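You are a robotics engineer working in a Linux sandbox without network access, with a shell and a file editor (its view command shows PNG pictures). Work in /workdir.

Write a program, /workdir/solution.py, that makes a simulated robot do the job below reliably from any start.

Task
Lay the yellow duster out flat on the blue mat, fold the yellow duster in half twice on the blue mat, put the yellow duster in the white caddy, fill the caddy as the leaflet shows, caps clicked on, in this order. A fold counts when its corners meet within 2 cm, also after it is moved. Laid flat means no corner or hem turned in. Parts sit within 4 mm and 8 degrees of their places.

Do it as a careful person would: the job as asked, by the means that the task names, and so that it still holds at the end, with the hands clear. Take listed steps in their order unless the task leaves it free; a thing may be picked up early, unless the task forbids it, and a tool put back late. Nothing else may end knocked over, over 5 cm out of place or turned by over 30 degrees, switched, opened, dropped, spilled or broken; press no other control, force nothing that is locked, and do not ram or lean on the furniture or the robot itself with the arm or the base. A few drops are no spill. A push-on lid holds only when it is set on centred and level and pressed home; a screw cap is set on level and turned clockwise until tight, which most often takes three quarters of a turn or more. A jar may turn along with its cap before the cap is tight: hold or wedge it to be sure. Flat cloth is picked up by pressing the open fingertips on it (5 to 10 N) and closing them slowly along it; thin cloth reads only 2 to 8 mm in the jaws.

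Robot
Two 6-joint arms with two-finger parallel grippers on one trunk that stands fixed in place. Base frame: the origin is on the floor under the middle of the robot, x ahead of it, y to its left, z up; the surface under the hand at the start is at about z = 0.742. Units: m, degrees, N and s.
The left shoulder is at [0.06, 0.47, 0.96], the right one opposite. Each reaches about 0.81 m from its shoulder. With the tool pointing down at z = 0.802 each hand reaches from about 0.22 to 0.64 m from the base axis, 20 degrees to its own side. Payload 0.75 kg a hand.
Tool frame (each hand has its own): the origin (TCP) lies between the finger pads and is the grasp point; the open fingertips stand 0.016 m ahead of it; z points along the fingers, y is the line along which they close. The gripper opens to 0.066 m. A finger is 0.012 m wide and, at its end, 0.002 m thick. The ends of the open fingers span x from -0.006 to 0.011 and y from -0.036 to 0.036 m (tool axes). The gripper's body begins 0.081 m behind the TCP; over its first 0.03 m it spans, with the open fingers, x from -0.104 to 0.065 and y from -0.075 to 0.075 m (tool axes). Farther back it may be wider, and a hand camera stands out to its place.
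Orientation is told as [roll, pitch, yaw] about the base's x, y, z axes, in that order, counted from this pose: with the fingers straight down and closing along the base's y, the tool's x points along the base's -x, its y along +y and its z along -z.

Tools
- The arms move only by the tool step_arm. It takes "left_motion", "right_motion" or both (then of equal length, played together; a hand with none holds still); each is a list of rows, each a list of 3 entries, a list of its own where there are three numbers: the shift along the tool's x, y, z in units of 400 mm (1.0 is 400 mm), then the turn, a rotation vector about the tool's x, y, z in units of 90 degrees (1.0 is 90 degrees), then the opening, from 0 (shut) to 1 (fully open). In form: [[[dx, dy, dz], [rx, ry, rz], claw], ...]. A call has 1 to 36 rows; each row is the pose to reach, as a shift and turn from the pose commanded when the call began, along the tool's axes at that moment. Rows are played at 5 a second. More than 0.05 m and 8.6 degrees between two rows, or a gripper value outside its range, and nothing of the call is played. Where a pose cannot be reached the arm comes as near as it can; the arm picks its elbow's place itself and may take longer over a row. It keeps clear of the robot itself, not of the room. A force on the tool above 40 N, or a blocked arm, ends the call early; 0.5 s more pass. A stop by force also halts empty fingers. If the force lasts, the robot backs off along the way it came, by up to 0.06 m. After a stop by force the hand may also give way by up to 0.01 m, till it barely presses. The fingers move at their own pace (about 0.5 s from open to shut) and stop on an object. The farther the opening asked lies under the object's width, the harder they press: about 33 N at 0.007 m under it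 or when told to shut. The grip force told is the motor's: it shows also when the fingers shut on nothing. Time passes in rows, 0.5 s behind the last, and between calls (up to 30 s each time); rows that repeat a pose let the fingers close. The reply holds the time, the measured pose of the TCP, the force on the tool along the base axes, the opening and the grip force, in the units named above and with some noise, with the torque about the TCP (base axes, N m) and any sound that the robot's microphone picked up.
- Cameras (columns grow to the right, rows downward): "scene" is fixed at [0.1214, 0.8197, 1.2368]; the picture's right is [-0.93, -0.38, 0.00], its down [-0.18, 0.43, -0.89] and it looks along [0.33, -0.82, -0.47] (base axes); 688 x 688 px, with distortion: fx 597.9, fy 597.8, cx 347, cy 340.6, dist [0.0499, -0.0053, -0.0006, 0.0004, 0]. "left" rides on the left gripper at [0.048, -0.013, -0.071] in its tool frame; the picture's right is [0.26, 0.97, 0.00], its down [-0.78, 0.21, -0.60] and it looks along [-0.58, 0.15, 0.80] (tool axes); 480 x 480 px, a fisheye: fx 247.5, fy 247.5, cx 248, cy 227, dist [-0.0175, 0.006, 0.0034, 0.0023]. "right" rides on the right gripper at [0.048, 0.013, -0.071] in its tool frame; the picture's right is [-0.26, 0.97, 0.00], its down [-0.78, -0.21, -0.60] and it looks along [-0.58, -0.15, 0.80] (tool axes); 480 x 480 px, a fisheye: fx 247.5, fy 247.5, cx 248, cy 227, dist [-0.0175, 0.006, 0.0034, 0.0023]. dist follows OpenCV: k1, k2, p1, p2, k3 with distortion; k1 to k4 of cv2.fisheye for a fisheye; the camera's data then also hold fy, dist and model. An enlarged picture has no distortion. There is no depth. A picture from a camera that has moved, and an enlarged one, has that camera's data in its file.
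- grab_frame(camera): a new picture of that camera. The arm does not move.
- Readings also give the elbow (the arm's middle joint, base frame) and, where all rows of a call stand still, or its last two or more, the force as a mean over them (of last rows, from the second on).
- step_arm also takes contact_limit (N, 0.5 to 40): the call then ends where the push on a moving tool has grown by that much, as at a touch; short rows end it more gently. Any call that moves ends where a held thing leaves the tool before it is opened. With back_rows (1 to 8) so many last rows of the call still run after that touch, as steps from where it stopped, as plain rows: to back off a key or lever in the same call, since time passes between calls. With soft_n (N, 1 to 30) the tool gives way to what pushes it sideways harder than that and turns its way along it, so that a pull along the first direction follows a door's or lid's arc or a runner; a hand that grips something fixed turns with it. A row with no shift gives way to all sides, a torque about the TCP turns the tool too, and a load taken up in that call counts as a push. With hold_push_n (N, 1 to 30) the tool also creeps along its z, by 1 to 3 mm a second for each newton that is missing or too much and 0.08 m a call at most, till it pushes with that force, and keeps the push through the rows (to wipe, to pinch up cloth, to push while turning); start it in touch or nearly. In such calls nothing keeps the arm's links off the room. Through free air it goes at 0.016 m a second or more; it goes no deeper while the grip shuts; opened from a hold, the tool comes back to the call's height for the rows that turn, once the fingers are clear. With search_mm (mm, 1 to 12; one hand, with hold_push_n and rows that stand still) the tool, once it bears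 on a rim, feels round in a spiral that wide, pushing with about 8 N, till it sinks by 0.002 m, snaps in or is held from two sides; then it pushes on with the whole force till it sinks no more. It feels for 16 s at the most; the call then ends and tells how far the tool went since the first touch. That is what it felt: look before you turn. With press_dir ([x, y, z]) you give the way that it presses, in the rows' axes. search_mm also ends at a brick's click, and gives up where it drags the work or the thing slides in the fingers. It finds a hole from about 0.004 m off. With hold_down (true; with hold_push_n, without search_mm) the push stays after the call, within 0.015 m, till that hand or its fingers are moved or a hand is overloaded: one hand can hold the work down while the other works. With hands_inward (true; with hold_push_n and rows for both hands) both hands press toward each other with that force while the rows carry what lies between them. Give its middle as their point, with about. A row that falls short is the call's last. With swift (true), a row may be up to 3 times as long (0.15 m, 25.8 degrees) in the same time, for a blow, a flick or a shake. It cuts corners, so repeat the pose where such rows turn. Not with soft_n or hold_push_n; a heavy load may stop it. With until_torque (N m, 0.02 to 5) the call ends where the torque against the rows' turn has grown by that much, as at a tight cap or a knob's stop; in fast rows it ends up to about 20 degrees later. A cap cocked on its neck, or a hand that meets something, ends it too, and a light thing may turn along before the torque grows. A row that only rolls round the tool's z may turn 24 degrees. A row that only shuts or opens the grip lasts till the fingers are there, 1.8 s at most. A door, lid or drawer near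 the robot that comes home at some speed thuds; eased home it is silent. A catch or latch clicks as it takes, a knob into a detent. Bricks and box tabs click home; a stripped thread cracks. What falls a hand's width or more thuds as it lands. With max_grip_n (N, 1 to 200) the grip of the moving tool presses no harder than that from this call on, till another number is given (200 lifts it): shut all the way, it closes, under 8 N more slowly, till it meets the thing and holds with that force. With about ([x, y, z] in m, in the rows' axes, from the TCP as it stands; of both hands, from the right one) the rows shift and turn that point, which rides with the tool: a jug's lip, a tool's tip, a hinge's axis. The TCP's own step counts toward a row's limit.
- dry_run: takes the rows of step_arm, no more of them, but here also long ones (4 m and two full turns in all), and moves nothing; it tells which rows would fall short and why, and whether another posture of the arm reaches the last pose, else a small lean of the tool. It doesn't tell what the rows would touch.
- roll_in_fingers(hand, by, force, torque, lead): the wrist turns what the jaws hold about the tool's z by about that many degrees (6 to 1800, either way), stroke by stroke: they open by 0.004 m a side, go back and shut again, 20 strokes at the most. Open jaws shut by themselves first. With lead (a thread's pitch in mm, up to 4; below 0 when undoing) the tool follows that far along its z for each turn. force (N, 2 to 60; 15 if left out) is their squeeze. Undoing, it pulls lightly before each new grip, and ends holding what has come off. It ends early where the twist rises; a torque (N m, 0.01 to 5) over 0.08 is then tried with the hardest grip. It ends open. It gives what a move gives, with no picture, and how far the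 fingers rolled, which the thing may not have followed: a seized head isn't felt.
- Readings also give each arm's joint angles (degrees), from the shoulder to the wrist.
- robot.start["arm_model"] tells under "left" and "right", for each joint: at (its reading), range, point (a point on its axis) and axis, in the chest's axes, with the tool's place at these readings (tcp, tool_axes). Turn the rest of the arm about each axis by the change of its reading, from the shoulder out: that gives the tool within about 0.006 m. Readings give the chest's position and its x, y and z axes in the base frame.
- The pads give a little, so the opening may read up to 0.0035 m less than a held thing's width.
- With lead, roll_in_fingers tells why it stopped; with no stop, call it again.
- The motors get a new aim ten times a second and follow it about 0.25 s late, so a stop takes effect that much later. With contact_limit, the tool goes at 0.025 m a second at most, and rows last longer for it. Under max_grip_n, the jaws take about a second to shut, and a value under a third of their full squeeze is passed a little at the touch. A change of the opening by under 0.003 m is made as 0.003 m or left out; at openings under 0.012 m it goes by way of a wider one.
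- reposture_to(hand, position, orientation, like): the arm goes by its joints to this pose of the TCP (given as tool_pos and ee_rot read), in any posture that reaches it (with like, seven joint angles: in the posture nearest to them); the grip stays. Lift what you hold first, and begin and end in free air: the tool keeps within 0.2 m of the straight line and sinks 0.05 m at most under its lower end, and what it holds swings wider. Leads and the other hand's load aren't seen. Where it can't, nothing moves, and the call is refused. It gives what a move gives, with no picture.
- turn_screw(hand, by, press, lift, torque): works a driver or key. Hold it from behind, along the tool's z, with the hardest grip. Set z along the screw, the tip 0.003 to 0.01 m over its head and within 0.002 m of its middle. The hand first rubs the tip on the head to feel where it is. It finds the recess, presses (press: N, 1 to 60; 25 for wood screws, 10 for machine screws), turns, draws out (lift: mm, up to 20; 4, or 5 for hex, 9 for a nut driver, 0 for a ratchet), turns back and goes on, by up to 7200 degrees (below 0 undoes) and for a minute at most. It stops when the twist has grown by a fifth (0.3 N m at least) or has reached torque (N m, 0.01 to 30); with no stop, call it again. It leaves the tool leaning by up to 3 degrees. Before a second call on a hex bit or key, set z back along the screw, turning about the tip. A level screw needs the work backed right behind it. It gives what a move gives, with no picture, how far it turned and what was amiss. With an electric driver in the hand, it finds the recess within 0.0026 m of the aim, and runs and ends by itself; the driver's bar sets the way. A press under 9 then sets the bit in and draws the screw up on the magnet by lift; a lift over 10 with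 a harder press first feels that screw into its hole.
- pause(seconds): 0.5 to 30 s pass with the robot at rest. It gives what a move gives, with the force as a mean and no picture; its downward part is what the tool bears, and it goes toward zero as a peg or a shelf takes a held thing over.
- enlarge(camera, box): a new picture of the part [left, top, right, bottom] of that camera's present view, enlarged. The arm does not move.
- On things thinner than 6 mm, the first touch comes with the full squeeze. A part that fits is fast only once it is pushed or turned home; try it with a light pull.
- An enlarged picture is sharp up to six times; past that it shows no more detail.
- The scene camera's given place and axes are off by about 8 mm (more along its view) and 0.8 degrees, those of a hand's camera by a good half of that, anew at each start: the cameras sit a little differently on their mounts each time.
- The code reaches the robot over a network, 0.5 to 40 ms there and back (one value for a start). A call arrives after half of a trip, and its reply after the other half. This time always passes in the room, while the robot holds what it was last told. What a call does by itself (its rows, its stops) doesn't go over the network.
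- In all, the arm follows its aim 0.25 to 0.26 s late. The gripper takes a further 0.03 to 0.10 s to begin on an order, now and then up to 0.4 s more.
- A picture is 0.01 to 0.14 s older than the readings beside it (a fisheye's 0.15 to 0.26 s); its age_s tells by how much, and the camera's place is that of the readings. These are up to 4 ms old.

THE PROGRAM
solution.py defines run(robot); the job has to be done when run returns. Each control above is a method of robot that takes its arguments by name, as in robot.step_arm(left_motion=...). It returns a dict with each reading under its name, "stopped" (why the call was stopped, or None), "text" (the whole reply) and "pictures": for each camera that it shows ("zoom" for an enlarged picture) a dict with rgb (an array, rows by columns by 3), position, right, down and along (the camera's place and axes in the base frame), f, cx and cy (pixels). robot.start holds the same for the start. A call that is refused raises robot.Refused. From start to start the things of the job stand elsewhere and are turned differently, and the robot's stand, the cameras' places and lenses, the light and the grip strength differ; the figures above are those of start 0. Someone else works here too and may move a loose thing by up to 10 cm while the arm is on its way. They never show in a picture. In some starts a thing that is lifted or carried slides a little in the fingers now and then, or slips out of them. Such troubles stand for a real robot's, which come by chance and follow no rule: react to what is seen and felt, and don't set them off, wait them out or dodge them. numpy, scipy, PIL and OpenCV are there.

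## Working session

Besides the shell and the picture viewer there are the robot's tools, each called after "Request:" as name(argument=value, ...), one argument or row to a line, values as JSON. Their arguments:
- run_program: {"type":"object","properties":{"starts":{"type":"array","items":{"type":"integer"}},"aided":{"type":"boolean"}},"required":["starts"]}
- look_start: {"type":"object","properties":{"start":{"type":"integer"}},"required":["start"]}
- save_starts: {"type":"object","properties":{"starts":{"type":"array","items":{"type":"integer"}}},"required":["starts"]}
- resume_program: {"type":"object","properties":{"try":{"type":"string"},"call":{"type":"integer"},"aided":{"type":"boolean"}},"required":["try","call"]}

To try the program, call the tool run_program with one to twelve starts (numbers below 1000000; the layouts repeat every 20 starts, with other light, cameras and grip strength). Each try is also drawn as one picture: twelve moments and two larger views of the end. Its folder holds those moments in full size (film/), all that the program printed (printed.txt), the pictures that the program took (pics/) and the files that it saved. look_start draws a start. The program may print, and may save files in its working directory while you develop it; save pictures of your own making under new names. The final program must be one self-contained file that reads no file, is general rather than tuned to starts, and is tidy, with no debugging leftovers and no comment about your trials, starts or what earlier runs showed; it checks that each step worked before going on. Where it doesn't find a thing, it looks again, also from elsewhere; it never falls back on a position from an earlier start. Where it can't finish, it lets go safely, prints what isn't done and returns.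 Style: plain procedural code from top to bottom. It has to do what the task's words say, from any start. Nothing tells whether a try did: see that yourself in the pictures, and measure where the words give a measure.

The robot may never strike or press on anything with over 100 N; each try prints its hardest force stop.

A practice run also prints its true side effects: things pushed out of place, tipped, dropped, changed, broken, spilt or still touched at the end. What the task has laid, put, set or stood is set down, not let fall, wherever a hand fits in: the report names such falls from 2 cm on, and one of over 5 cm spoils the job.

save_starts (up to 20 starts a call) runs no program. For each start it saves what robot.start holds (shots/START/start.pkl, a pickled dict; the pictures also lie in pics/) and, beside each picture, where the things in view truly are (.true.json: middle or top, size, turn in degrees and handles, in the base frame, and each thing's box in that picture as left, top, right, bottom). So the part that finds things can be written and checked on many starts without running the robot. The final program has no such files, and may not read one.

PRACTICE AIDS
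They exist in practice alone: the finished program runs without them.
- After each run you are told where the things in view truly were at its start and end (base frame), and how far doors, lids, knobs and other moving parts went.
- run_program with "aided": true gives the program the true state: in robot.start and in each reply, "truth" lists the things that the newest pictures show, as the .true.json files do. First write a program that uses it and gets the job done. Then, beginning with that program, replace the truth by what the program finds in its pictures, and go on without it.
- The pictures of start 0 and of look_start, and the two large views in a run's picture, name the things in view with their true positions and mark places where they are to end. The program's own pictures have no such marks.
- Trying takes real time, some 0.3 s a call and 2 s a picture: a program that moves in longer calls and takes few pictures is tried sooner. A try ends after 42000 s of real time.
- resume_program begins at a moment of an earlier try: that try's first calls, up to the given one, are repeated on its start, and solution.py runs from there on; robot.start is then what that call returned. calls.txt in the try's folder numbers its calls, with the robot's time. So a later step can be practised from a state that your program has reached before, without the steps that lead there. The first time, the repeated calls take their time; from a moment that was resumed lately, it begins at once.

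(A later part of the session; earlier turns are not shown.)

```bash
cd /workdir && cat src/d_camera.py src/e_calib.py src/f_clear.py
```

```text
# ---------------------------------------------------------------- cameras


def camera_axes(picture):
    u, _, v = np.linalg.svd(np.array([picture["right"], picture["down"], picture["along"]]).T)
    return u @ v


def place_view(view):
    """Give a view the true place and axes of its camera."""
    name = view["camera"]
    if name == "scene":
        view["p"] = view["position"] + S["scene_fix"][:3]
        view["R"] = rotvec(S["scene_fix"][3:]) @ camera_axes(view)
    else:
        view["tool"] = forward(name, view["q"] + S["offset"][name])[:2]
        p, R = mount_pose(name, S["mount"][name])
        view["p"], view["R"] = view["tool"][0] + view["tool"][1] @ p, view["tool"][1] @ R
    return view


def mount_pose(hand, fix):
    p, R = S["mount_read"][hand]
    return p + fix[:3], rotvec(fix[3:]) @ R


def look(camera, around=None):
    """A new picture with its camera's true pose; with points given, the part that shows them, enlarged."""
    side = size = S["lens"][camera]["rgb"].shape[0]
    if around is not None:
        pixels = np.clip(project(place_view(dict(S["lens"][camera], camera=camera, q=S["joints"].get(camera))), around), 0, size)
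        side = np.clip(np.ptp(pixels, axis=0).max(), size / 6, size)
    if side < 0.75 * size:
        corner = np.clip((pixels.min(0) + pixels.max(0) - side) / 2, 0, size - side)
        picture = S["robot"].enlarge(camera=camera, box=[int(b) for b in np.r_[corner, corner + side]])["pictures"]["zoom"]
    else:
        picture = S["robot"].grab_frame(camera=camera)["pictures"][camera]
    view = dict(picture, camera=camera)
    if camera != "scene":
        p, R = S["mount_read"][camera]
        tool_axes = camera_axes(view) @ R.T
        view["q"] = inverse(camera, view["position"] - tool_axes @ p, tool_axes, S["joints"][camera])
    return place_view(view)


def camera_rays(view, pixels):
    """Unit rays in the camera's own axes."""
    d = (np.asarray(pixels, float).reshape(-1, 2) - [view["cx"], view["cy"]]) / [view["f"], view.get("fy", view["f"])]
    if view.get("model") == "fisheye":
        k, r = view["dist"], np.maximum(norm(d), 1e-9)
        t = r
        for _ in range(8):
            t = r / (1 + t ** 2 * (k[0] + t ** 2 * (k[1] + t ** 2 * (k[2] + t ** 2 * k[3]))))
        return np.c_[d * (np.sin(t) / r)[:, None], np.cos(t)]
    if "dist" in view and len(d):
        d = cv2.undistortPoints(d[:, None], np.eye(3), np.asarray(view["dist"], float))[:, 0]
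    return unit(np.c_[d, np.ones(len(d))])


def camera_pixels(view, X):
    """Pixels of points given in the camera's own axes."""
    if view.get("model") == "fisheye":
        k, r = view["dist"], np.maximum(np.hypot(X[..., 0], X[..., 1]), 1e-9)
        t = np.minimum(np.arctan2(r, X[..., 2]), 1.5)
        s = t * (1 + t ** 2 * (k[0] + t ** 2 * (k[1] + t ** 2 * (k[2] + t ** 2 * k[3])))) / r
        x, y = X[..., 0] * s, X[..., 1] * s
    else:
        depth = np.maximum(X[..., 2], 1e-3)
        x, y = np.clip(X[..., 0] / depth, -2, 2), np.clip(X[..., 1] / depth, -2, 2)
        if "dist" in view:
            k, r2 = view["dist"], x * x + y * y
            s = 1 + r2 * (k[0] + r2 * (k[1] + r2 * k[4]))
            x, y = x * s + 2 * k[2] * x * y + k[3] * (r2 + 2 * x * x), y * s + k[2] * (r2 + 2 * y * y) + 2 * k[3] * x * y
    return np.stack([x * view["f"] + view["cx"], y * view.get("fy", view["f"]) + view["cy"]], -1)


def project(view, points):
    return camera_pixels(view, (np.asarray(points, float) - view["p"]) @ view["R"])


def rays(view, pixels):
    return camera_rays(view, pixels) @ view["R"].T


def on_plane(view, pixels, z):
    d = rays(view, pixels)
    return view["p"] + d * ((z - view["p"][2]) / np.minimum(d[:, 2], -1e-3))[:, None]


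def sample(image, pixels, outside=0):
    """Values of an image at an (n, m, 2) array of pixels."""
    pixels = pixels.astype(np.float32)
    return cv2.remap(image, pixels[..., 0], pixels[..., 1], cv2.INTER_LINEAR, borderValue=(outside,) * 3)


def hsv(view):
    """Hue in degrees, saturation from 0 to 1 and value, with the table white-balanced to grey 160."""
    if "hsv" not in view:
        rgb = cv2.GaussianBlur(view["rgb"].astype(np.float32), (0, 0), 0.8) * np.float32(S["gain"].get(view["camera"], 1))
        view["hsv"] = cv2.split(cv2.cvtColor(rgb, cv2.COLOR_RGB2HSV))
    return view["hsv"]


def disc(radius):
    return cv2.getStructuringElement(cv2.MORPH_ELLIPSE, (2 * radius + 1, 2 * radius + 1))


def tidy(mask, radius=1):
    return cv2.morphologyEx(mask.astype(np.uint8), cv2.MORPH_OPEN, disc(radius)) > 0


def grow(mask, radius):
    return cv2.dilate(mask.astype(np.uint8), disc(radius)) > 0


def mat_mask(view):
    h, s, v = hsv(view)
    return tidy((h > 196) & (h < 244) & (s > 0.27) & (v > 45))


def balance_white(views):
    """Take each camera's colour cast from the grey table round the mat."""
    greys = {}
    for view in views:
        mat, (h, s, v) = mat_mask(view), hsv(view)
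        if mat.sum() > 1000:
            ring = grow(mat, 8) & ~grow(mat, 3) & (s < 0.25) & (v > np.median(v[mat]))
            greys.setdefault(view["camera"], []).append(view["rgb"][ring])
    for camera, pixels in greys.items():
        if len(np.vstack(pixels)) > 200:
            S["gain"][camera] = 160 / np.median(np.vstack(pixels), axis=0)
    for view in views:
        del view["hsv"]


# ---------------------------------------------------------------- calibration on the mat's edges and the fingers

FINGER_EDGES = np.array([[[7.53, 2.14, 16.08], [11.29, 23.25, -14.0]],      # outline of a finger, from its pad (mm)
                         [[7.53, 1.21, 16.08], [-3.01, 1.21, 16.08]],
                         [[-3.01, 1.21, 16.08], [-17.84, 5.47, -24.0]]]) / 1000

# Offset from the mat's middle (outward to the hand's own side), height, heading off the arm's line, tilt, twist.
CALIBRATION_POSES = [(-0.13, 0.14, 1.05, 0, 5, 0), (-0.05, 0.16, 0.98, -15, 15, -50), (-0.06, 0.13, 0.91, 15, 25, -10),
                     (-0.14, 0.13, 0.92, 0, 0, 45), (-0.12, 0.20, 1.02, -20, 20, 85), (-0.16, 0.15, 1.06, 20, -12, 20),
                     (-0.10, 0.13, 0.95, 10, 35, 30)]


def mat_border(view):
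    """Sub-pixel points of the mat's outline: those against the table, and those against something dark."""
    mask = mat_mask(view)
    outlines = [c[:, 0] for c in cv2.findContours(mask.astype(np.uint8), cv2.RETR_EXTERNAL, cv2.CHAIN_APPROX_NONE)[0] if cv2.contourArea(c) > 600]
    if not outlines:
        return np.zeros((0, 2)), np.zeros((0, 2))
    points = np.vstack(outlines)[::2]
    gy, gx = np.gradient(cv2.GaussianBlur(mask.astype(np.float32), (0, 0), 2.5))
    outward = -unit(np.c_[gx[points[:, 1], points[:, 0]], gy[points[:, 1], points[:, 0]]])
    steps = np.arange(-4, 4.6, 0.5)
    profile = sample(view["rgb"].astype(np.float32), points[:, None] + outward[:, None] * steps[:, None])
    inner, outer = profile[:, :2].mean(1), profile[:, -2:].mean(1)
    found = []
    for channel, keep in ((0, (outer[:, 0] > inner[:, 0] + 35) & (np.ptp(outer, axis=1) < 0.25 * outer.max(1))),
                          (2, outer[:, 2] < 0.6 * inner[:, 2])):
        share = np.clip((profile[keep, :, channel] - inner[keep, channel, None]) / (outer - inner)[keep, channel, None], 0, 1)
        found.append(points[keep] + outward[keep] * (steps[-1] + 0.25 - share.sum(1) * 0.5)[:, None])
    return found


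def mat_corners(mat, inset=0.0):
    signs = np.array([[-1, -1], [1, -1], [1, 1], [-1, 1]])
    return np.c_[mat[:2] + (signs * (MAT_HALF - inset)) @ turn_z(mat[2])[:2, :2].T, np.full(4, MAT_Z)]


def off_segments(directions, starts, ends):
    """Signed angle from each ray to the nearest of some segments, all as seen from the origin."""
    a, b = unit(starts), unit(ends)
    n = unit(np.cross(a, b))
    across = directions @ n.T
    beyond = np.maximum(0, np.maximum(-directions @ np.cross(n, a).T, directions @ np.cross(n, b).T))
    gap = np.hypot(across, beyond)
    pick = np.arange(len(gap)), gap.argmin(1)
    return gap[pick] * np.sign(across[pick])


def off_mat(view, mat):
    corners = mat_corners(mat) - view["p"]
    return off_segments(view["border"] @ view["R"].T, corners, np.roll(corners, -1, 0)) * 250


def finger_edges(opening):
    edges = FINGER_EDGES + [0, opening / 2, 0]
    return np.concatenate([edges, edges * [1, -1, 1]])


def off_fingers(hand, directions):
    p, R = mount_pose(hand, S["mount"][hand])
    edges = finger_edges(JAW) - p
    return off_segments(directions @ R.T, edges[:, 0], edges[:, 1]) * 250


def thin_out(points, most):
    return points[::int(np.ceil(max(len(points), 1) / most))]


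def find_mat(views):
    """The mat's middle and turn, roughly, from cameras that are not calibrated yet."""
    blue = np.vstack([on_plane(v, thin_out(np.argwhere(mat_mask(v))[:, ::-1], 3000), MAT_Z) for v in views])
    blue = blue[(blue[:, 0] > 0.15) & (blue[:, 0] < 0.95) & (np.abs(blue[:, 1]) < 0.5)]
    if len(blue) < 300:
        return None
    return np.r_[np.percentile(blue[:, :2], [2, 98], axis=0).mean(0), 0.0]


def fit_calibration(views):
    """Fit joint offsets, camera mounts and the mat's place. Returns the share of the mat's edge points that fit."""
    fingers = {hand: [np.zeros((0, 3))] for hand in HANDS}
    for view in views:
        table_side, dark_side = mat_border(view)
        view["border"] = camera_rays(view, thin_out(table_side, 90))
        if view["camera"] in HANDS:
            seen = camera_rays(view, dark_side)
            p, R = S["mount_read"][view["camera"]]
            tips = unit(np.array([[0.003, JAW / 2, 0.016], [0.003, -JAW / 2, 0.016]]) - p) @ R
            fingers[view["camera"]].append(seen[(seen @ tips.T).max(1) > np.cos(0.27)])
    fingers = {hand: thin_out(np.vstack(f), 150) for hand, f in fingers.items()}
    arm_spread = [0.02] * 6 + [0.005] * 3 + [0.006] * 3
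    spread = np.array(arm_spread * 2 + [0.007] * 3 + [0.01] * 3 + [0.05, 0.05, 1.0])
    guess = np.r_[np.zeros(30), S["mat"]]

    def apply(x):
        x = guess + x * spread
        for i, hand in enumerate(HANDS):
            S["offset"][hand], S["mount"][hand] = x[12 * i:12 * i + 6], x[12 * i + 6:12 * i + 12]
        S["scene_fix"], S["mat"] = x[24:30], x[30:]
        return np.concatenate([off_mat(place_view(v), S["mat"]) for v in views])

    def errors(x, scale, finger_weight):
        e = np.concatenate([apply(x)] + [finger_weight * off_fingers(h, fingers[h]) for h in HANDS])
        return np.r_[np.sign(e) * scale * np.sqrt(np.log1p((e / scale) ** 2)), x * max(1.5, scale)]

    x = np.zeros(33)
    for scale, finger_weight in ((12, 0), (3, 0.3), (1.5, 0.7), (1, 1)):
        x = least_squares(errors, x, args=(scale, finger_weight), max_nfev=8, ftol=1e-4).x
    return np.mean(np.abs(apply(x)) < 1.5)


def rest_pose(hand):
    p = np.array([0.33, 0.40 * SIDE[hand], 1.05])
    return p, facing(bearing(hand, p)), JAW


def calibrate():
    """Learn how the arms and the cameras differ from what they report, and where the mat lies. Returns the pictures."""
    lifted = {h: [(at_height(pose(h)[0], max(pose(h)[0][2], 1.0)), None, JAW)] for h in HANDS}
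    middle = np.array([0.5, 0.0, 0.0])
    for hand in HANDS:
        find_track(hand)
    views = []
    for attempt in range(3):
        for i, (dx, dy, z, swing, tilt, twist) in enumerate(CALIBRATION_POSES):
            goals = {}
            for hand in HANDS:
                p = np.array([middle[0] + dx - 0.02 * attempt, middle[1] + SIDE[hand] * dy, z])
                R = facing(bearing(hand, p) + SIDE[hand] * swing, tilt, SIDE[hand] * twist)
                while not reachable(hand, p, R, 0.02):
                    p = p - 0.01 * at_height(direction(bearing(hand, p)), 0)
                goals[hand] = lifted.pop(hand, []) + [(p, R, JAW)]
            move(goals, hold=1)
            views += [look(hand) for hand in HANDS]
            if i == 0:
                views.append(look("scene"))
                found = find_mat(views)
                middle = middle if found is None else found
        S["mat"] = find_mat(views)
        if S["mat"] is not None and fit_calibration(views) > 0.75:
            for hand in HANDS:
                p, R, opening = S["aim"][hand]
                S["aim"][hand] = (*forward(hand, inverse(hand, p, R) + S["offset"][hand])[:2], opening)
            balance_white(views)
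            return views
    raise GiveUp("the blue mat was not found")




# ---------------------------------------------------------------- keeping clear

# The parts are round. Their shapes as (height, radius), and their colours with the heights between which these show (mm).
SHAPES = {"bottle": [(0, 15.7), (20, 15.7), (60, 15.7), (74, 15.7), (75, 15), (75, 10), (88, 10), (92, 7), (92, 6), (101, 6)],
          "tube": [(0, 12.7), (22, 12.7), (58, 12.7), (71, 12.7), (72, 12), (72, 9.6), (78.5, 9.6), (82, 8.3)],
          "brush": [(0, 8.6), (45, 8.6), (45, 7.5), (56, 7.5), (76, 10.7), (86, 7)],
          "blower": [(0, 20.7), (25, 20.7), (25, 15), (38, 20.8), (48, 21.9), (56, 21.3), (70, 17), (78, 11), (83, 4.5), (115, 1.7)],
          "bottle cap": [(0, 13.3), (29.4, 13.3), (30, 12.7)],
          "tube cap": [(0, 13.3), (14.6, 13.3), (15.2, 12.7)]}
COLOURS = {"bottle": ("teal", (0, 20), (60, 75)), "tube": ("orange", (0, 22), (58, 82)), "brush": ("red", (0, 45)),
           "blower": ("red", (25, 83)), "bottle cap": ("teal", (0, 30)), "tube cap": ("orange", (0, 16))}
PARTS = {name: (max(r for _, r in shape) / 1000, shape[-1][0] / 1000) for name, shape in SHAPES.items()}      # radius and height


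def part_balls(name, place):
    radius, height = PARTS[name]
    return np.array([[*(place[0] + z * place[1]), radius + 0.002] for z in np.arange(height - 0.6 * radius, 0, -radius)])


def fixed_balls():
    """Balls along the edge of the robot's own platform, and over the face of the leaflet behind the mat."""
    x, y = S["mat"][0] + MAT_HALF[0], S["mat"][1]
    return np.array([[0.13, across, 0.80, 0.045] for across in np.arange(-0.6, 0.61, 0.04)]
                    + [[x + 0.045 + 0.55 * z, y + across, TABLE_Z + z, 0.025] for across in np.arange(-0.16, 0.161, 0.04) for z in np.arange(0, 0.2, 0.035)])


def obstacles():
    """Balls that fill out what is fixed, the parts and the caddy's walls."""
    balls = [fixed_balls()] + [part_balls(name, place) for name, place in S["parts"].items()]
    if "caddy" in S:
        rim = caddy_point([[-0.102, 0.102], [0.165, 0.102], [0.165, -0.102], [-0.102, -0.102], [-0.102, 0.102]])
        balls.append([[p[0], p[1], 0.759, 0.012] for a, b in zip(rim, rim[1:]) for p in np.linspace(a, b, 16)])
    return np.vstack(balls)


def caddy_point(local):
    """From the caddy's own plan, whose origin is the middle of the tray, to the base frame."""
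    return S["caddy"][:2] + np.asarray(local, float) @ turn_z(S["caddy"][2])[:2, :2].T


def room_gap(goal):
    return gap(hand_balls(*goal), obstacles())


def way_gap(ways):
    """The least gap between the two arms as they follow equally long lists of waypoints from where they are."""
    ways = {hand: [S["aim"][hand]] + ways.get(hand, []) for hand in HANDS}
    legs = max(len(way) for way in ways.values()) - 1
    ways = {hand: way + [way[-1]] * (legs + 1 - len(way)) for hand, way in ways.items()}
    return min(arms_gap(*[blend(ways[hand][i], ways[hand][i + 1], t) for hand in HANDS])
               for i in range(legs) for t in (0.2, 0.4, 0.6, 0.8, 1.0))


def raised(goal, by):
    return goal[0] + by * UP, goal[1], goal[2]


def pulled_in(hand, p, R, margin=0.01):
    """The nearest point to p, toward the shoulder, that the hand reaches with these axes."""
    for _ in range(60):
        if norm(p - 0.2 * R[:, 2] - S["shoulder"][hand]) < ARM_SPAN - margin:
            break
        p = p - 0.005 * at_height(direction(bearing(hand, p)), 0)
    return p


def glide(hand, start, end):
    """Waypoints from one pose to another along which the joints move evenly, so that the wrist never straightens and flips."""
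    a, b = inverse(hand, *start[:2]), inverse(hand, *end[:2])
    points = []
    for t in (0.25, 0.5, 0.75):
        straight = blend(start, end, t)
        p, R = forward(hand, a + t * (b - a))[:2]
        points.append(straight if reachable(hand, *straight[:2]) else (at_height(p, max(p[2], straight[0][2])), R, straight[2]))
    return points + [end]


def travel(goals, hold=0):
    """Take hands to a pose, or a list of them, by way of a height that clears the table's things, and clear of each other."""
    def way(hand, back):
        rest = goals[hand] if isinstance(goals[hand], list) else [goals[hand]]
        points = []
        for p, R, opening in (S["aim"][hand], rest[0]):
            p = at_height(p, max(p[2], 0.895)) - back * at_height(direction(bearing(hand, p)), 0)
            while inverse(hand, p, R)[4] < np.radians(10) and p[2] < 1.1:
                p = p + 0.01 * UP
            points.append((pulled_in(hand, p, R, 0), R, opening))
        return points[:1] + glide(hand, *points) + rest

    for attempt in range(2):
        for hand in S["adrift"] & set(goals):
            move({hand: way(hand, 0)[0]})
            find_track(hand)
        for back in (0.0, 0.06, 0.12, 0.18):
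            ways = {hand: way(hand, back) for hand in goals}
            if way_gap(ways) > 0.012:
                break
        if not move(ways, hold=hold):
            return
```

```bash
cd /workdir && cat src/k_partsee.py dev/e9.py dev/devtools.py
```

```text
# ---------------------------------------------------------------- seeing the parts

GRAIN = 0.00025


def part_table(name):
    """Signed distance to a part's surface, by height along its axis (from -0.04) and distance from the axis."""
    if name not in S["tables"]:
        heights, radii = np.array(SHAPES[name]).T / 1000
        z, r = np.meshgrid(np.arange(-0.04, 0.16, GRAIN), np.arange(0, 0.06, GRAIN), indexing="ij")
        inside = r < np.interp(z, heights, radii, left=-1, right=-1)
        S["tables"][name] = GRAIN * np.where(inside, 0.5 - ndimage.distance_transform_edt(inside), ndimage.distance_transform_edt(~inside) - 0.5)
    return S["tables"][name]


def off_part(name, place, points):
    """Signed distance from points to a part whose place is its foot and its axis."""
    along = (points - place[0]) @ place[1]
    across = norm(points - place[0] - along[..., None] * place[1])
    beyond = np.hypot(np.maximum(0, np.abs(along - 0.06) - 0.1), np.maximum(0, across - 0.06))
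    return ndimage.map_coordinates(part_table(name), [(along + 0.04) / GRAIN, across / GRAIN], order=1, mode="nearest") + beyond


def middle_of(name, place):
    return place[0] + place[1] * PARTS[name][1] / 2


def off_outline(name, place, eye, directions):
    """By how much rays pass a part; below zero where they go through it."""
    depth, reach = directions @ (middle_of(name, place) - eye), PARTS[name][1] / 2 + 0.01
    for count in (25, 9):
        depths = depth[:, None] + np.linspace(-reach, reach, count)
        offs = off_part(name, place, eye + directions[:, None] * depths[..., None])
        depth, reach = depths[np.arange(len(depth)), offs.argmin(1)], 2 * reach / (count - 1)
    return offs.min(1)


def colour_mask(view, colour):
    if colour not in view:
        h, s, v = hsv(view)
        view[colour] = {"teal": (h > 162) & (h < 194) & (s > 0.38) & (v > 22), "orange": (h > 20) & (h < 39.5) & (s > 0.62) & (v > 35),
                        "red": ((h < 17) | (h > 340)) & (s > 0.36) & (v > 18), "dark": (v < 62) & (s < 0.36),
                        "plain": ((s < 0.3) & (v > 66)) | ((h > 200) & (h < 245) & (s > 0.25) & (v > 40))}[colour]
    return view[colour]


def outline_rays(view, mask):
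    """Rays to the points where a mask borders on the table, the mat or the caddy."""
    contours = [c[:, 0] for c in cv2.findContours(tidy(mask).astype(np.uint8), cv2.RETR_LIST, cv2.CHAIN_APPROX_NONE)[0] if len(c) > 12]
    if not contours:
        return np.zeros((0, 3))
    points = np.vstack(contours)
    gy, gx = np.gradient(cv2.GaussianBlur(mask.astype(np.float32), (0, 0), 2))
    outward = -unit(np.c_[gx[points[:, 1], points[:, 0]], gy[points[:, 1], points[:, 0]]])
    steps = np.arange(-3, 4.1, 0.5)
    lines = points[:, None] + outward[:, None] * steps[:, None]
    profile = sample(view["rgb"].astype(np.float32), lines)
    change = profile[:, -2:].mean(1) - profile[:, :2].mean(1)
    share = np.clip(((profile - profile[:, :2].mean(1, keepdims=True)) * change[:, None]).sum(2) / (norm(change)[:, None] ** 2 + 1e-6), 0, 1)
    keep = sample(colour_mask(view, "plain").astype(np.float32), lines[:, -2:]).min(1) > 0.6
    return rays(view, (points + outward * (steps[-1] + 0.25 - share.sum(1) * 0.5)[:, None])[keep])


def rings_of(name, place, count=24):
    """Points round a part at each step of its shape."""
    a = unit(np.cross(place[1], [0.3, 0.9, 0.1] if abs(place[1][2]) > 0.5 else UP))
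    around = np.outer(np.cos(np.arange(count) * 2 * np.pi / count), a) + np.outer(np.sin(np.arange(count) * 2 * np.pi / count), np.cross(place[1], a))
    return np.array([place[0] + z / 1000 * place[1] + r / 1000 * around for z, r in SHAPES[name]])


def drawn(view, name, place):
    """A picture of a part: 2 where it shows its colour, 1 elsewhere on it, 0 beside it."""
    image = np.zeros(view["rgb"].shape[:2], np.uint8)
    rings = np.round(np.clip(project(view, rings_of(name, place)), -2000, 2000)).astype(np.int32)
    heights = np.array(SHAPES[name])[:, 0]
    for i in np.argsort(-np.abs((heights[1:] + heights[:-1]) / 2000 - (view["p"] - place[0]) @ place[1])):
        coloured = any(low <= heights[i] and heights[i + 1] <= high for low, high in COLOURS[name][1:])
        cv2.fillConvexPoly(image, cv2.convexHull(rings[i:i + 2].reshape(-1, 2)), 1 + coloured)
    return image


def fit_part(name, views, place, spread, gate=0.008, axes=np.eye(3)):
    """Fit a part's place to its outline. Its middle shifts along and turns about the axes, within about so much each.

    Returns the place, and the share of its coloured skin that is seen where it should be."""
    edges = []
    for view in views:
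        found = outline_rays(view, colour_mask(view, COLOURS[name][0]) | (colour_mask(view, "dark") & (name == "blower")))
        found = thin_out(found, 1500)
        if len(found):
            edges.append((view["p"], thin_out(found[np.abs(off_outline(name, place, view["p"], found)) < gate], 160)))
    edges = [(eye, found) for eye, found in edges if len(found) > 5]
    spread = np.array(spread, float)

    def placed(x):
        axis = rotvec(axes @ np.radians(x[3:] * spread[3:])) @ place[1]
        return middle_of(name, place) + axes @ (x[:3] * spread[:3]) - axis * PARTS[name][1] / 2, axis

    def errors(x, scale):
        e = np.concatenate([off_outline(name, placed(x), eye, found) for eye, found in edges])
        return np.r_[np.sign(e) * np.sqrt(np.log1p((e / scale) ** 2)), 2 * x]

    x = np.zeros(6)
    for scale in (gate / 2, 0.0012, 0.0005) if edges else ():
        x = least_squares(errors, x, args=(scale,), max_nfev=8, ftol=1e-3).x
    return placed(x), skin_share(name, views, placed(x))


def skin_share(name, views, place):
    """Of the part's coloured skin that is not hidden, the share that shows its colour."""
    right = wrong = 0.0
    for view in views:
        skin = ~grow(drawn(view, name, place) < 2, 2)
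        right += (skin & colour_mask(view, COLOURS[name][0])).sum() / (skin.sum() + 20)
        wrong += (skin & colour_mask(view, "plain")).sum() / (skin.sum() + 20)
    return (right + 0.01) / (right + wrong + 0.02)


def ground_at(xy):
    """The height of what a thing stands on there."""
    return MAT_Z if (np.abs(xy[:2] - S["mat"][:2]) < MAT_HALF).all() else TABLE_Z


def locate_parts(views, names):
    """Search the table for parts, and enter those that are found."""
    plan = PLAN[::2, ::2]
    levels = np.arange(0.006, 0.08, 0.008)
    pixels = [[project(view, np.dstack([plan, np.full(plan.shape[:2], TABLE_Z + z)])) for view in views] for z in levels]
    for name in sorted(names, key=lambda name: -PARTS[name][0] * PARTS[name][1]):
        colour, *bands = COLOURS[name]
        signs = []
        for view in views:
            taken = [drawn(view, other, place) for other, place in S["parts"].items() if other != name]
            free = ~grow(np.any(taken, axis=0), 1) if taken else True
            signs.append(((colour_mask(view, colour) - 0.7 * colour_mask(view, "plain")) * free).astype(np.float32))
        score = np.mean([sample(sign, at) for z, level in zip(levels, pixels) if any(a + 3 < 1000 * z < b - 2 for a, b in bands)
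                         for sign, at in zip(signs, level)], axis=0)
        score = cv2.GaussianBlur(score, (0, 0), 1.5)
        xy = plan[np.unravel_index(score.argmax(), score.shape)]
        place, share = fit_part(name, views, (at_height(xy, ground_at(xy)), UP), (0.005, 0.005, 0, 0, 0, 0))
        dbg('located', name, round(float(score.max()), 2), round(share, 2), off_truth(name, place))  #DBG
        if score.max() > 0.2 and share > 0.8:
            S["parts"][name] = place
        else:
            S["parts"].pop(name, None)


def viewpoint(hand, target, distance, swing=0.0):
    """A pose from which the hand looks at a point from about so far, and from one side if it swings."""
    for tilt in np.arange(20, 56, 5):
        R = facing(bearing(hand, target) + swing * (60 - tilt) / 40, tilt)
        p = target - distance * R[:, 2]
        p = at_height(p, max(p[2], 0.9))
        if reachable(hand, p, R, 0.01):
            return p, R, JAW
    R = facing(bearing(hand, target), 10)
    return pulled_in(hand, at_height(target, max(target[2] + distance, 0.9)), R), R, JAW


def search_parts(names, first=()):
    """Look for parts round some spots first, and then all over the table. Tells whether all were found."""
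    for name in names:
        S["parts"].pop(name, None)
    for spot in list(first) + list(S["mat"][:2] + np.array([[0.11, 0.33], [0.03, 0.05], [-0.08, 0.36], [0.2, 0.36], [0.05, -0.28], [-0.1, -0.05]])):
        hand = "left" if spot[1] > min(S["mat"][1] - 0.08, 0) else "right"
        views, box = [], box_round(spot, 0.19, 0.83)
        for swing in (-55, 55):
            travel({hand: viewpoint(hand, at_height(spot, TABLE_Z), 0.27, swing), OTHER[hand]: rest_pose(OTHER[hand])}, hold=1)
            views.append(look(hand, box))
        locate_parts(views + [look("scene", box)], [name for name in names if name not in S["parts"]])
        if all(name in S["parts"] for name in names):
            return True
    return False


# ---------------------------------------------------------------- seeing the caddy

WELLS = {"bottle": (0.079, 0.0191), "tube": (0.030, 0.0163), "brush": (-0.015, 0.0123), "blower": (-0.071, 0.0243)}      # across, radius
WELL_ROW = 0.149                         # from the middle of the tray
TRAY_HALF = 0.102
RIM_Z, FLOOR_Z = 0.770, 0.745


def rim_points(wells, tray):
    """Points along the rims of some wells, and of the tray if asked, with the directions across them, in the caddy's plan."""
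    ring = direction(np.arange(0, 360, 10)).T
    points, across = [[WELL_ROW, WELLS[name][0]] + WELLS[name][1] * ring for name in wells], [ring for _ in wells]
    for side in direction(np.arange(0, 360, 90)).T if tray else []:
        points.append((TRAY_HALF + 0.002) * side + np.outer(np.linspace(-0.1, 0.1, 30), side[::-1]))
        across.append(np.tile(side * 1.8, (30, 1)))
    return np.vstack(points), np.vstack(across)


def brightness(view):
    return cv2.GaussianBlur(view["rgb"].astype(np.float32), (0, 0), 0.7).min(2) * np.float32(np.mean(S["gain"].get(view["camera"], 1)))


def fit_caddy(views, caddy, wells, tray, steps):
    """Fit the caddy's place, turn and height to its bright rims. Returns these, and how much the rims stand out."""
    points, across = rim_points(wells, tray)
    lines = np.array([points + o * across for o in (-0.002, 0, 0.002)])
    pivot = points.mean(0)
    images = [brightness(view) for view in views]
    shifts = np.stack(np.meshgrid(*[np.arange(-2, 3)] * 2, *[np.arange(-1, 2)]), -1).reshape(-1, 3)
    best = np.r_[caddy[:2] + turn_z(caddy[2])[:2, :2] @ pivot, caddy[2], RIM_Z]
    for step in steps:
        tries = best + step * (shifts[:, [0, 1, 2, 2]] * ([1, 1, 500, 0] if tray else [1, 1, 0, 1]))
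        places = np.array([np.dstack([t[:2] + (lines - pivot) @ turn_z(t[2])[:2, :2].T, np.full(lines.shape[:2], t[3])]) for t in tries])
        scores = np.zeros(len(tries))
        for view, image in zip(views, images):
            seen = sample(image, project(view, places.reshape(3 * len(tries), -1, 3))).reshape(len(tries), 3, -1)
            scores += np.clip(seen[:, 1] - np.maximum(seen[:, 0], seen[:, 2]), -8, 30).mean(1) / len(views)
        pick = (scores - 0.3 * ((tries[:, 3] - RIM_Z) / 0.002) ** 2).argmax()
        best = tries[pick]
    return np.r_[best[:2] - turn_z(best[2])[:2, :2] @ pivot, best[2:]], scores[pick]


def locate_caddy(views):
    """Search the table for the caddy, and enter it if it is found."""
    ridges = 0
    for view in views:
        flat = sample(brightness(view), project(view, np.dstack([PLAN, np.full(PLAN.shape[:2], RIM_Z)])))
        ridges = ridges + np.minimum(cv2.morphologyEx(flat, cv2.MORPH_TOPHAT, disc(3)), 25)
    ridges = cv2.GaussianBlur(ridges, (0, 0), 1) - cv2.GaussianBlur(ridges, (0, 0), 5)
    found = []
    for turn in np.arange(-30, 31, 2.0):
        stencil = np.zeros((281, 281), np.float32)
        np.add.at(stencil, tuple(np.round(rim_points(WELLS, True)[0] @ turn_z(turn)[:2, :2].T / CELL + 140).astype(int).T), 1)
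        score = cv2.filter2D(ridges, -1, stencil, borderType=cv2.BORDER_CONSTANT)
        found.append((score.max(), *PLAN[np.unravel_index(score.argmax(), score.shape)], turn))
    caddy, score = fit_caddy(views, np.array(max(found)[1:]), WELLS, True, (0.001, 0.001, 0.0005, 0.0005))
    dbg('caddy', (caddy - np.r_[S['mat'] + [-.047, -.335, 0], RIM_Z]).round(4), round(score, 1))  #DBG
    if score > 2:
        S["caddy"] = caddy[:3]
    return score > 2
_fixed = fixed_balls
def fixed_balls():
    c = np.array(DEV['heap']); return np.vstack([_fixed(), [[c[0] + a, c[1] + b, 0.755, 0.045] for a in (-.04, .03) for b in (-.04, .04)]])
def body(robot):
    DEV['heap'] = None
    begin(robot); views = calibrate(); DEV['heap'] = truth('yellow duster')['centre']
    locate_caddy([v for v in views if v['camera'] == 'right'])
    c = at_height(caddy_point([0.06, 0]), RIM_Z)
    travel({'right': viewpoint('right', c, 0.2)}, hold=1); locate_caddy([look('right', box_round(c, 0.17, RIM_Z))])
    search_parts(list(SHAPES)); checkpoint('found')
    fill_caddy()
    travel({h: rest_pose(h) for h in HANDS}); look('scene', box_round(caddy_point([WELL_ROW, 0]), 0.1, 0.86))

# ================= development only =================
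import os, pickle, time, json, traceback
np.set_printoptions(precision=4, suppress=True, linewidth=170)
DEV = dict(log=[], t0=time.time(), n=0)
def dbg(*a):
    with open('dbg.txt', 'a') as f:
        print('[%d %.0fs]' % (DEV['n'], S['reply']['t'] if 'reply' in S else 0), *a, file=f)
def start_no():
    return int(os.getcwd().split('start')[-1].split('_')[0])
class Spy:
    def __init__(s, robot): s.r = robot; s.start = robot.start; s.Refused = robot.Refused
    def __getattr__(s, name):
        def call(**kw):
            r = getattr(s.r, name)(**kw)
            DEV['n'] += 1
            if r.get('truth'): DEV['truth'] = {**DEV.get('truth', {}), **{t['name'] + ('2' if t['name'] == 'white caddy' and 'centre' in t else ''): t for t in r['truth']}}
            e = {k: v for k, v in r.items() if k not in ('pictures',)}
            e.update(n=DEV['n'], wall=time.time() - DEV['t0'], call=name, kw=kw, aim=dict(S.get('aim', {})), command=dict(S.get('command', {})))
            DEV['log'].append(e)
            if r.get('stopped'): dbg('STOP', r['stopped'])
            for k in r:
                if 'sound' in k or 'heard' in k: dbg('SOUND', k, r[k])
            return r
        return call
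def truth(name): return DEV['truth'][name]
_look = look
def look(camera, around=None):
    v = _look(camera, around)
    v['n'] = DEV['n']
    DEV['log'][-1]['view'] = {k: x for k, x in v.items() if k != 'rgb'}
    DEV['log'][-1]['view']['_live'] = v if 'mat' not in S else None
    return v
def state(): return {k: v for k, v in S.items() if k not in ('robot', 'tables')}
def checkpoint(name):
    pickle.dump((DEV['n'], state()), open('ck_%s.pkl' % name, 'wb')); dbg('CHECKPOINT', name, DEV['n'])
def restore(robot, path):
    n, st = pickle.load(open(path, 'rb')); S.clear(); S.update(st); S['robot'] = robot; DEV['n'] = n; S.setdefault('adrift', set()); S['tables'] = {}
def dev_run(robot, body):
    spy = Spy(robot)
    DEV['truth'] = {t['name'] + ('2' if t['name'] == 'white caddy' and 'centre' in t else ''): t for t in robot.start.get('truth') or []}
    try: body(spy)
    except Exception:
        dbg(traceback.format_exc()); print(traceback.format_exc()[-400:])
    finally:
        for e in DEV['log']:
            if 'view' in e:
                live = e['view'].pop('_live')
                if live is not None: e['view'].update(p=live['p'], R=live['R'])
        dbg('wall', round(time.time() - DEV['t0']))
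        pickle.dump((DEV['log'], state()), open('log.pkl', 'wb'))
def to_mine(p):
    t = truth('blue mat')['top']; p = np.array(p, float)
    return (p - [t[0], t[1], 0]) @ turn_z(S['mat'][2]).T + [S['mat'][0], S['mat'][1], 0]
def true_corners(): return to_mine(truth('yellow duster')['own_corners'])
def tcloth(tag=''):
    d = truth('yellow duster'); dbg(tag, 'open', d['lies_open'], 'top', d['top_z'], true_corners().round(3).tolist())
def load_run(name):
    import glob
    d = glob.glob('/workdir/runs/' + name)[0]
    log, st = pickle.load(open(d + '/log.pkl', 'rb')); S.clear(); S.update(st); S.setdefault('adrift', set()); S['tables'] = {}
    files = [f for f in sorted(glob.glob(d + '/pics/*.png'), key=lambda f: int(os.path.basename(f).split('_')[0])) if not os.path.basename(f).startswith('000')]
    es = [e for e in log if 'view' in e]
    files = files[len(files) - len(es):] if len(files) > len(es) else files
    for e, f in zip(es, files): e['view']['file'] = f; e['view']['truth'] = e.get('truth')
    return log, [e['view'] for e in es]
def img(v):
    if 'rgb' not in v: v['rgb'] = cv2.imread(v['file'])[..., ::-1].copy()
    return v
def grid(ims, cols, out='/workdir/v/a.png'):
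    h = max(i.shape[0] for i in ims); w = max(i.shape[1] for i in ims)
    ims = [np.pad(i, ((0, h - i.shape[0]), (0, w - i.shape[1]), (0, 0))) for i in ims]
    while len(ims) % cols: ims.append(ims[0] * 0)
    cv2.imwrite(out, np.vstack([np.hstack(ims[i:i + cols]) for i in range(0, len(ims), cols)])[..., ::-1])
def true_parts():
    for n, t in [('bottle', 'screen mist bottle'), ('tube', 'swab tube'), ('brush', 'lens brush'), ('blower', 'air blower'), ('bottle cap', 'bottle cap'), ('tube cap', 'tube cap')]:
        if t in DEV['truth']: S['parts'][n] = (at_height(to_mine(truth(t)['centre']), 0.74), UP)
    m = truth('blue mat')['top']; S['caddy'] = np.r_[to_mine([m[0] - .047, m[1] - .335, 0])[:2], S['mat'][2]]
def plan_image(cloth, marks=(), half=0.25, n=330, centre=None):
    c = cloth['centre'] if centre is None else centre
    xs = c[0] + np.linspace(half, -half, n); ys = c[1] + np.linspace(half, -half, n)
    P = np.stack([*np.meshgrid(xs, ys, indexing='ij'), np.full((n, n), MAT_Z)], -1)
    ims = [sample(v['rgb'], project(v, P)) for v in cloth['views'][:2]]
    im = np.ascontiguousarray(np.where((ims[0].max(2) < 0.6 * ims[-1].max(2))[..., None], ims[-1], ims[0]))
    px = lambda p: (int(round((c[1] + half - p[1]) / (2 * half) * (n - 1))), int(round((c[0] + half - p[0]) / (2 * half) * (n - 1))))
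    for p in cloth['outline'][::3]: cv2.circle(im, px(p), 0, (255, 0, 0), -1)
    for i, t in enumerate(cloth['tips']): cv2.putText(im, str(i), px(t['at'] - 0.015 * t['inward'] + [-.005, .005]), 0, 0.4, (255, 255, 255), 1)
    for p in cloth.get('true', []): cv2.circle(im, px(p), 4, (255, 0, 255) if p[2] > 0.752 else (0, 0, 0), 1)
    for p in marks: cv2.drawMarker(im, px(p), (0, 255, 0), cv2.MARKER_CROSS, 9, 2)
    return im
def snap(cloth, marks=(), tag=''):
    if 'yellow duster' in DEV.get('truth', {}) and DEV['log'][-1].get('truth') is not None:
        cloth['true'] = true_corners(); cloth['open'] = truth('yellow duster')['lies_open']
    im = plan_image(cloth, marks)
    cv2.putText(im, '%d n%d %s open %s' % (start_no(), DEV['n'], tag, cloth.get('open')), (3, 12), 0, 0.42, (255, 255, 255), 1)
    cv2.imwrite('snap_%04d.png' % DEV['n'], im[..., ::-1])
    pickle.dump({**{k: x for k, x in cloth.items() if k not in ('views', 'cells')}, 'tag': tag, 'marks': marks,
                 'views': [v['n'] for v in cloth['views']]}, open('cloth_%04d.pkl' % DEV['n'], 'wb'))

TN = {'bottle': 'screen mist bottle', 'tube': 'swab tube', 'brush': 'lens brush', 'blower': 'air blower', 'bottle cap': 'bottle cap', 'tube cap': 'tube cap'}
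def off_truth(name, place):
    t = DEV.get('truth', {}).get(TN[name])
    if not t or 'blue mat' not in DEV['truth']: return ''
    return 'err %s tilt %.1f/%s' % (((middle_of(name, place) - to_mine(t['centre'])) * 1000).round(1).tolist(), np.degrees(np.arccos(min(1, place[1][2]))), t.get('tilt'))
def load_truth(log):
    DEV['truth'] = {}
    for l in log:
        for t in l.get('truth') or []: DEV['truth'].setdefault(t['name'] + ('2' if t['name'] == 'white caddy' and 'centre' in t else ''), t)
```

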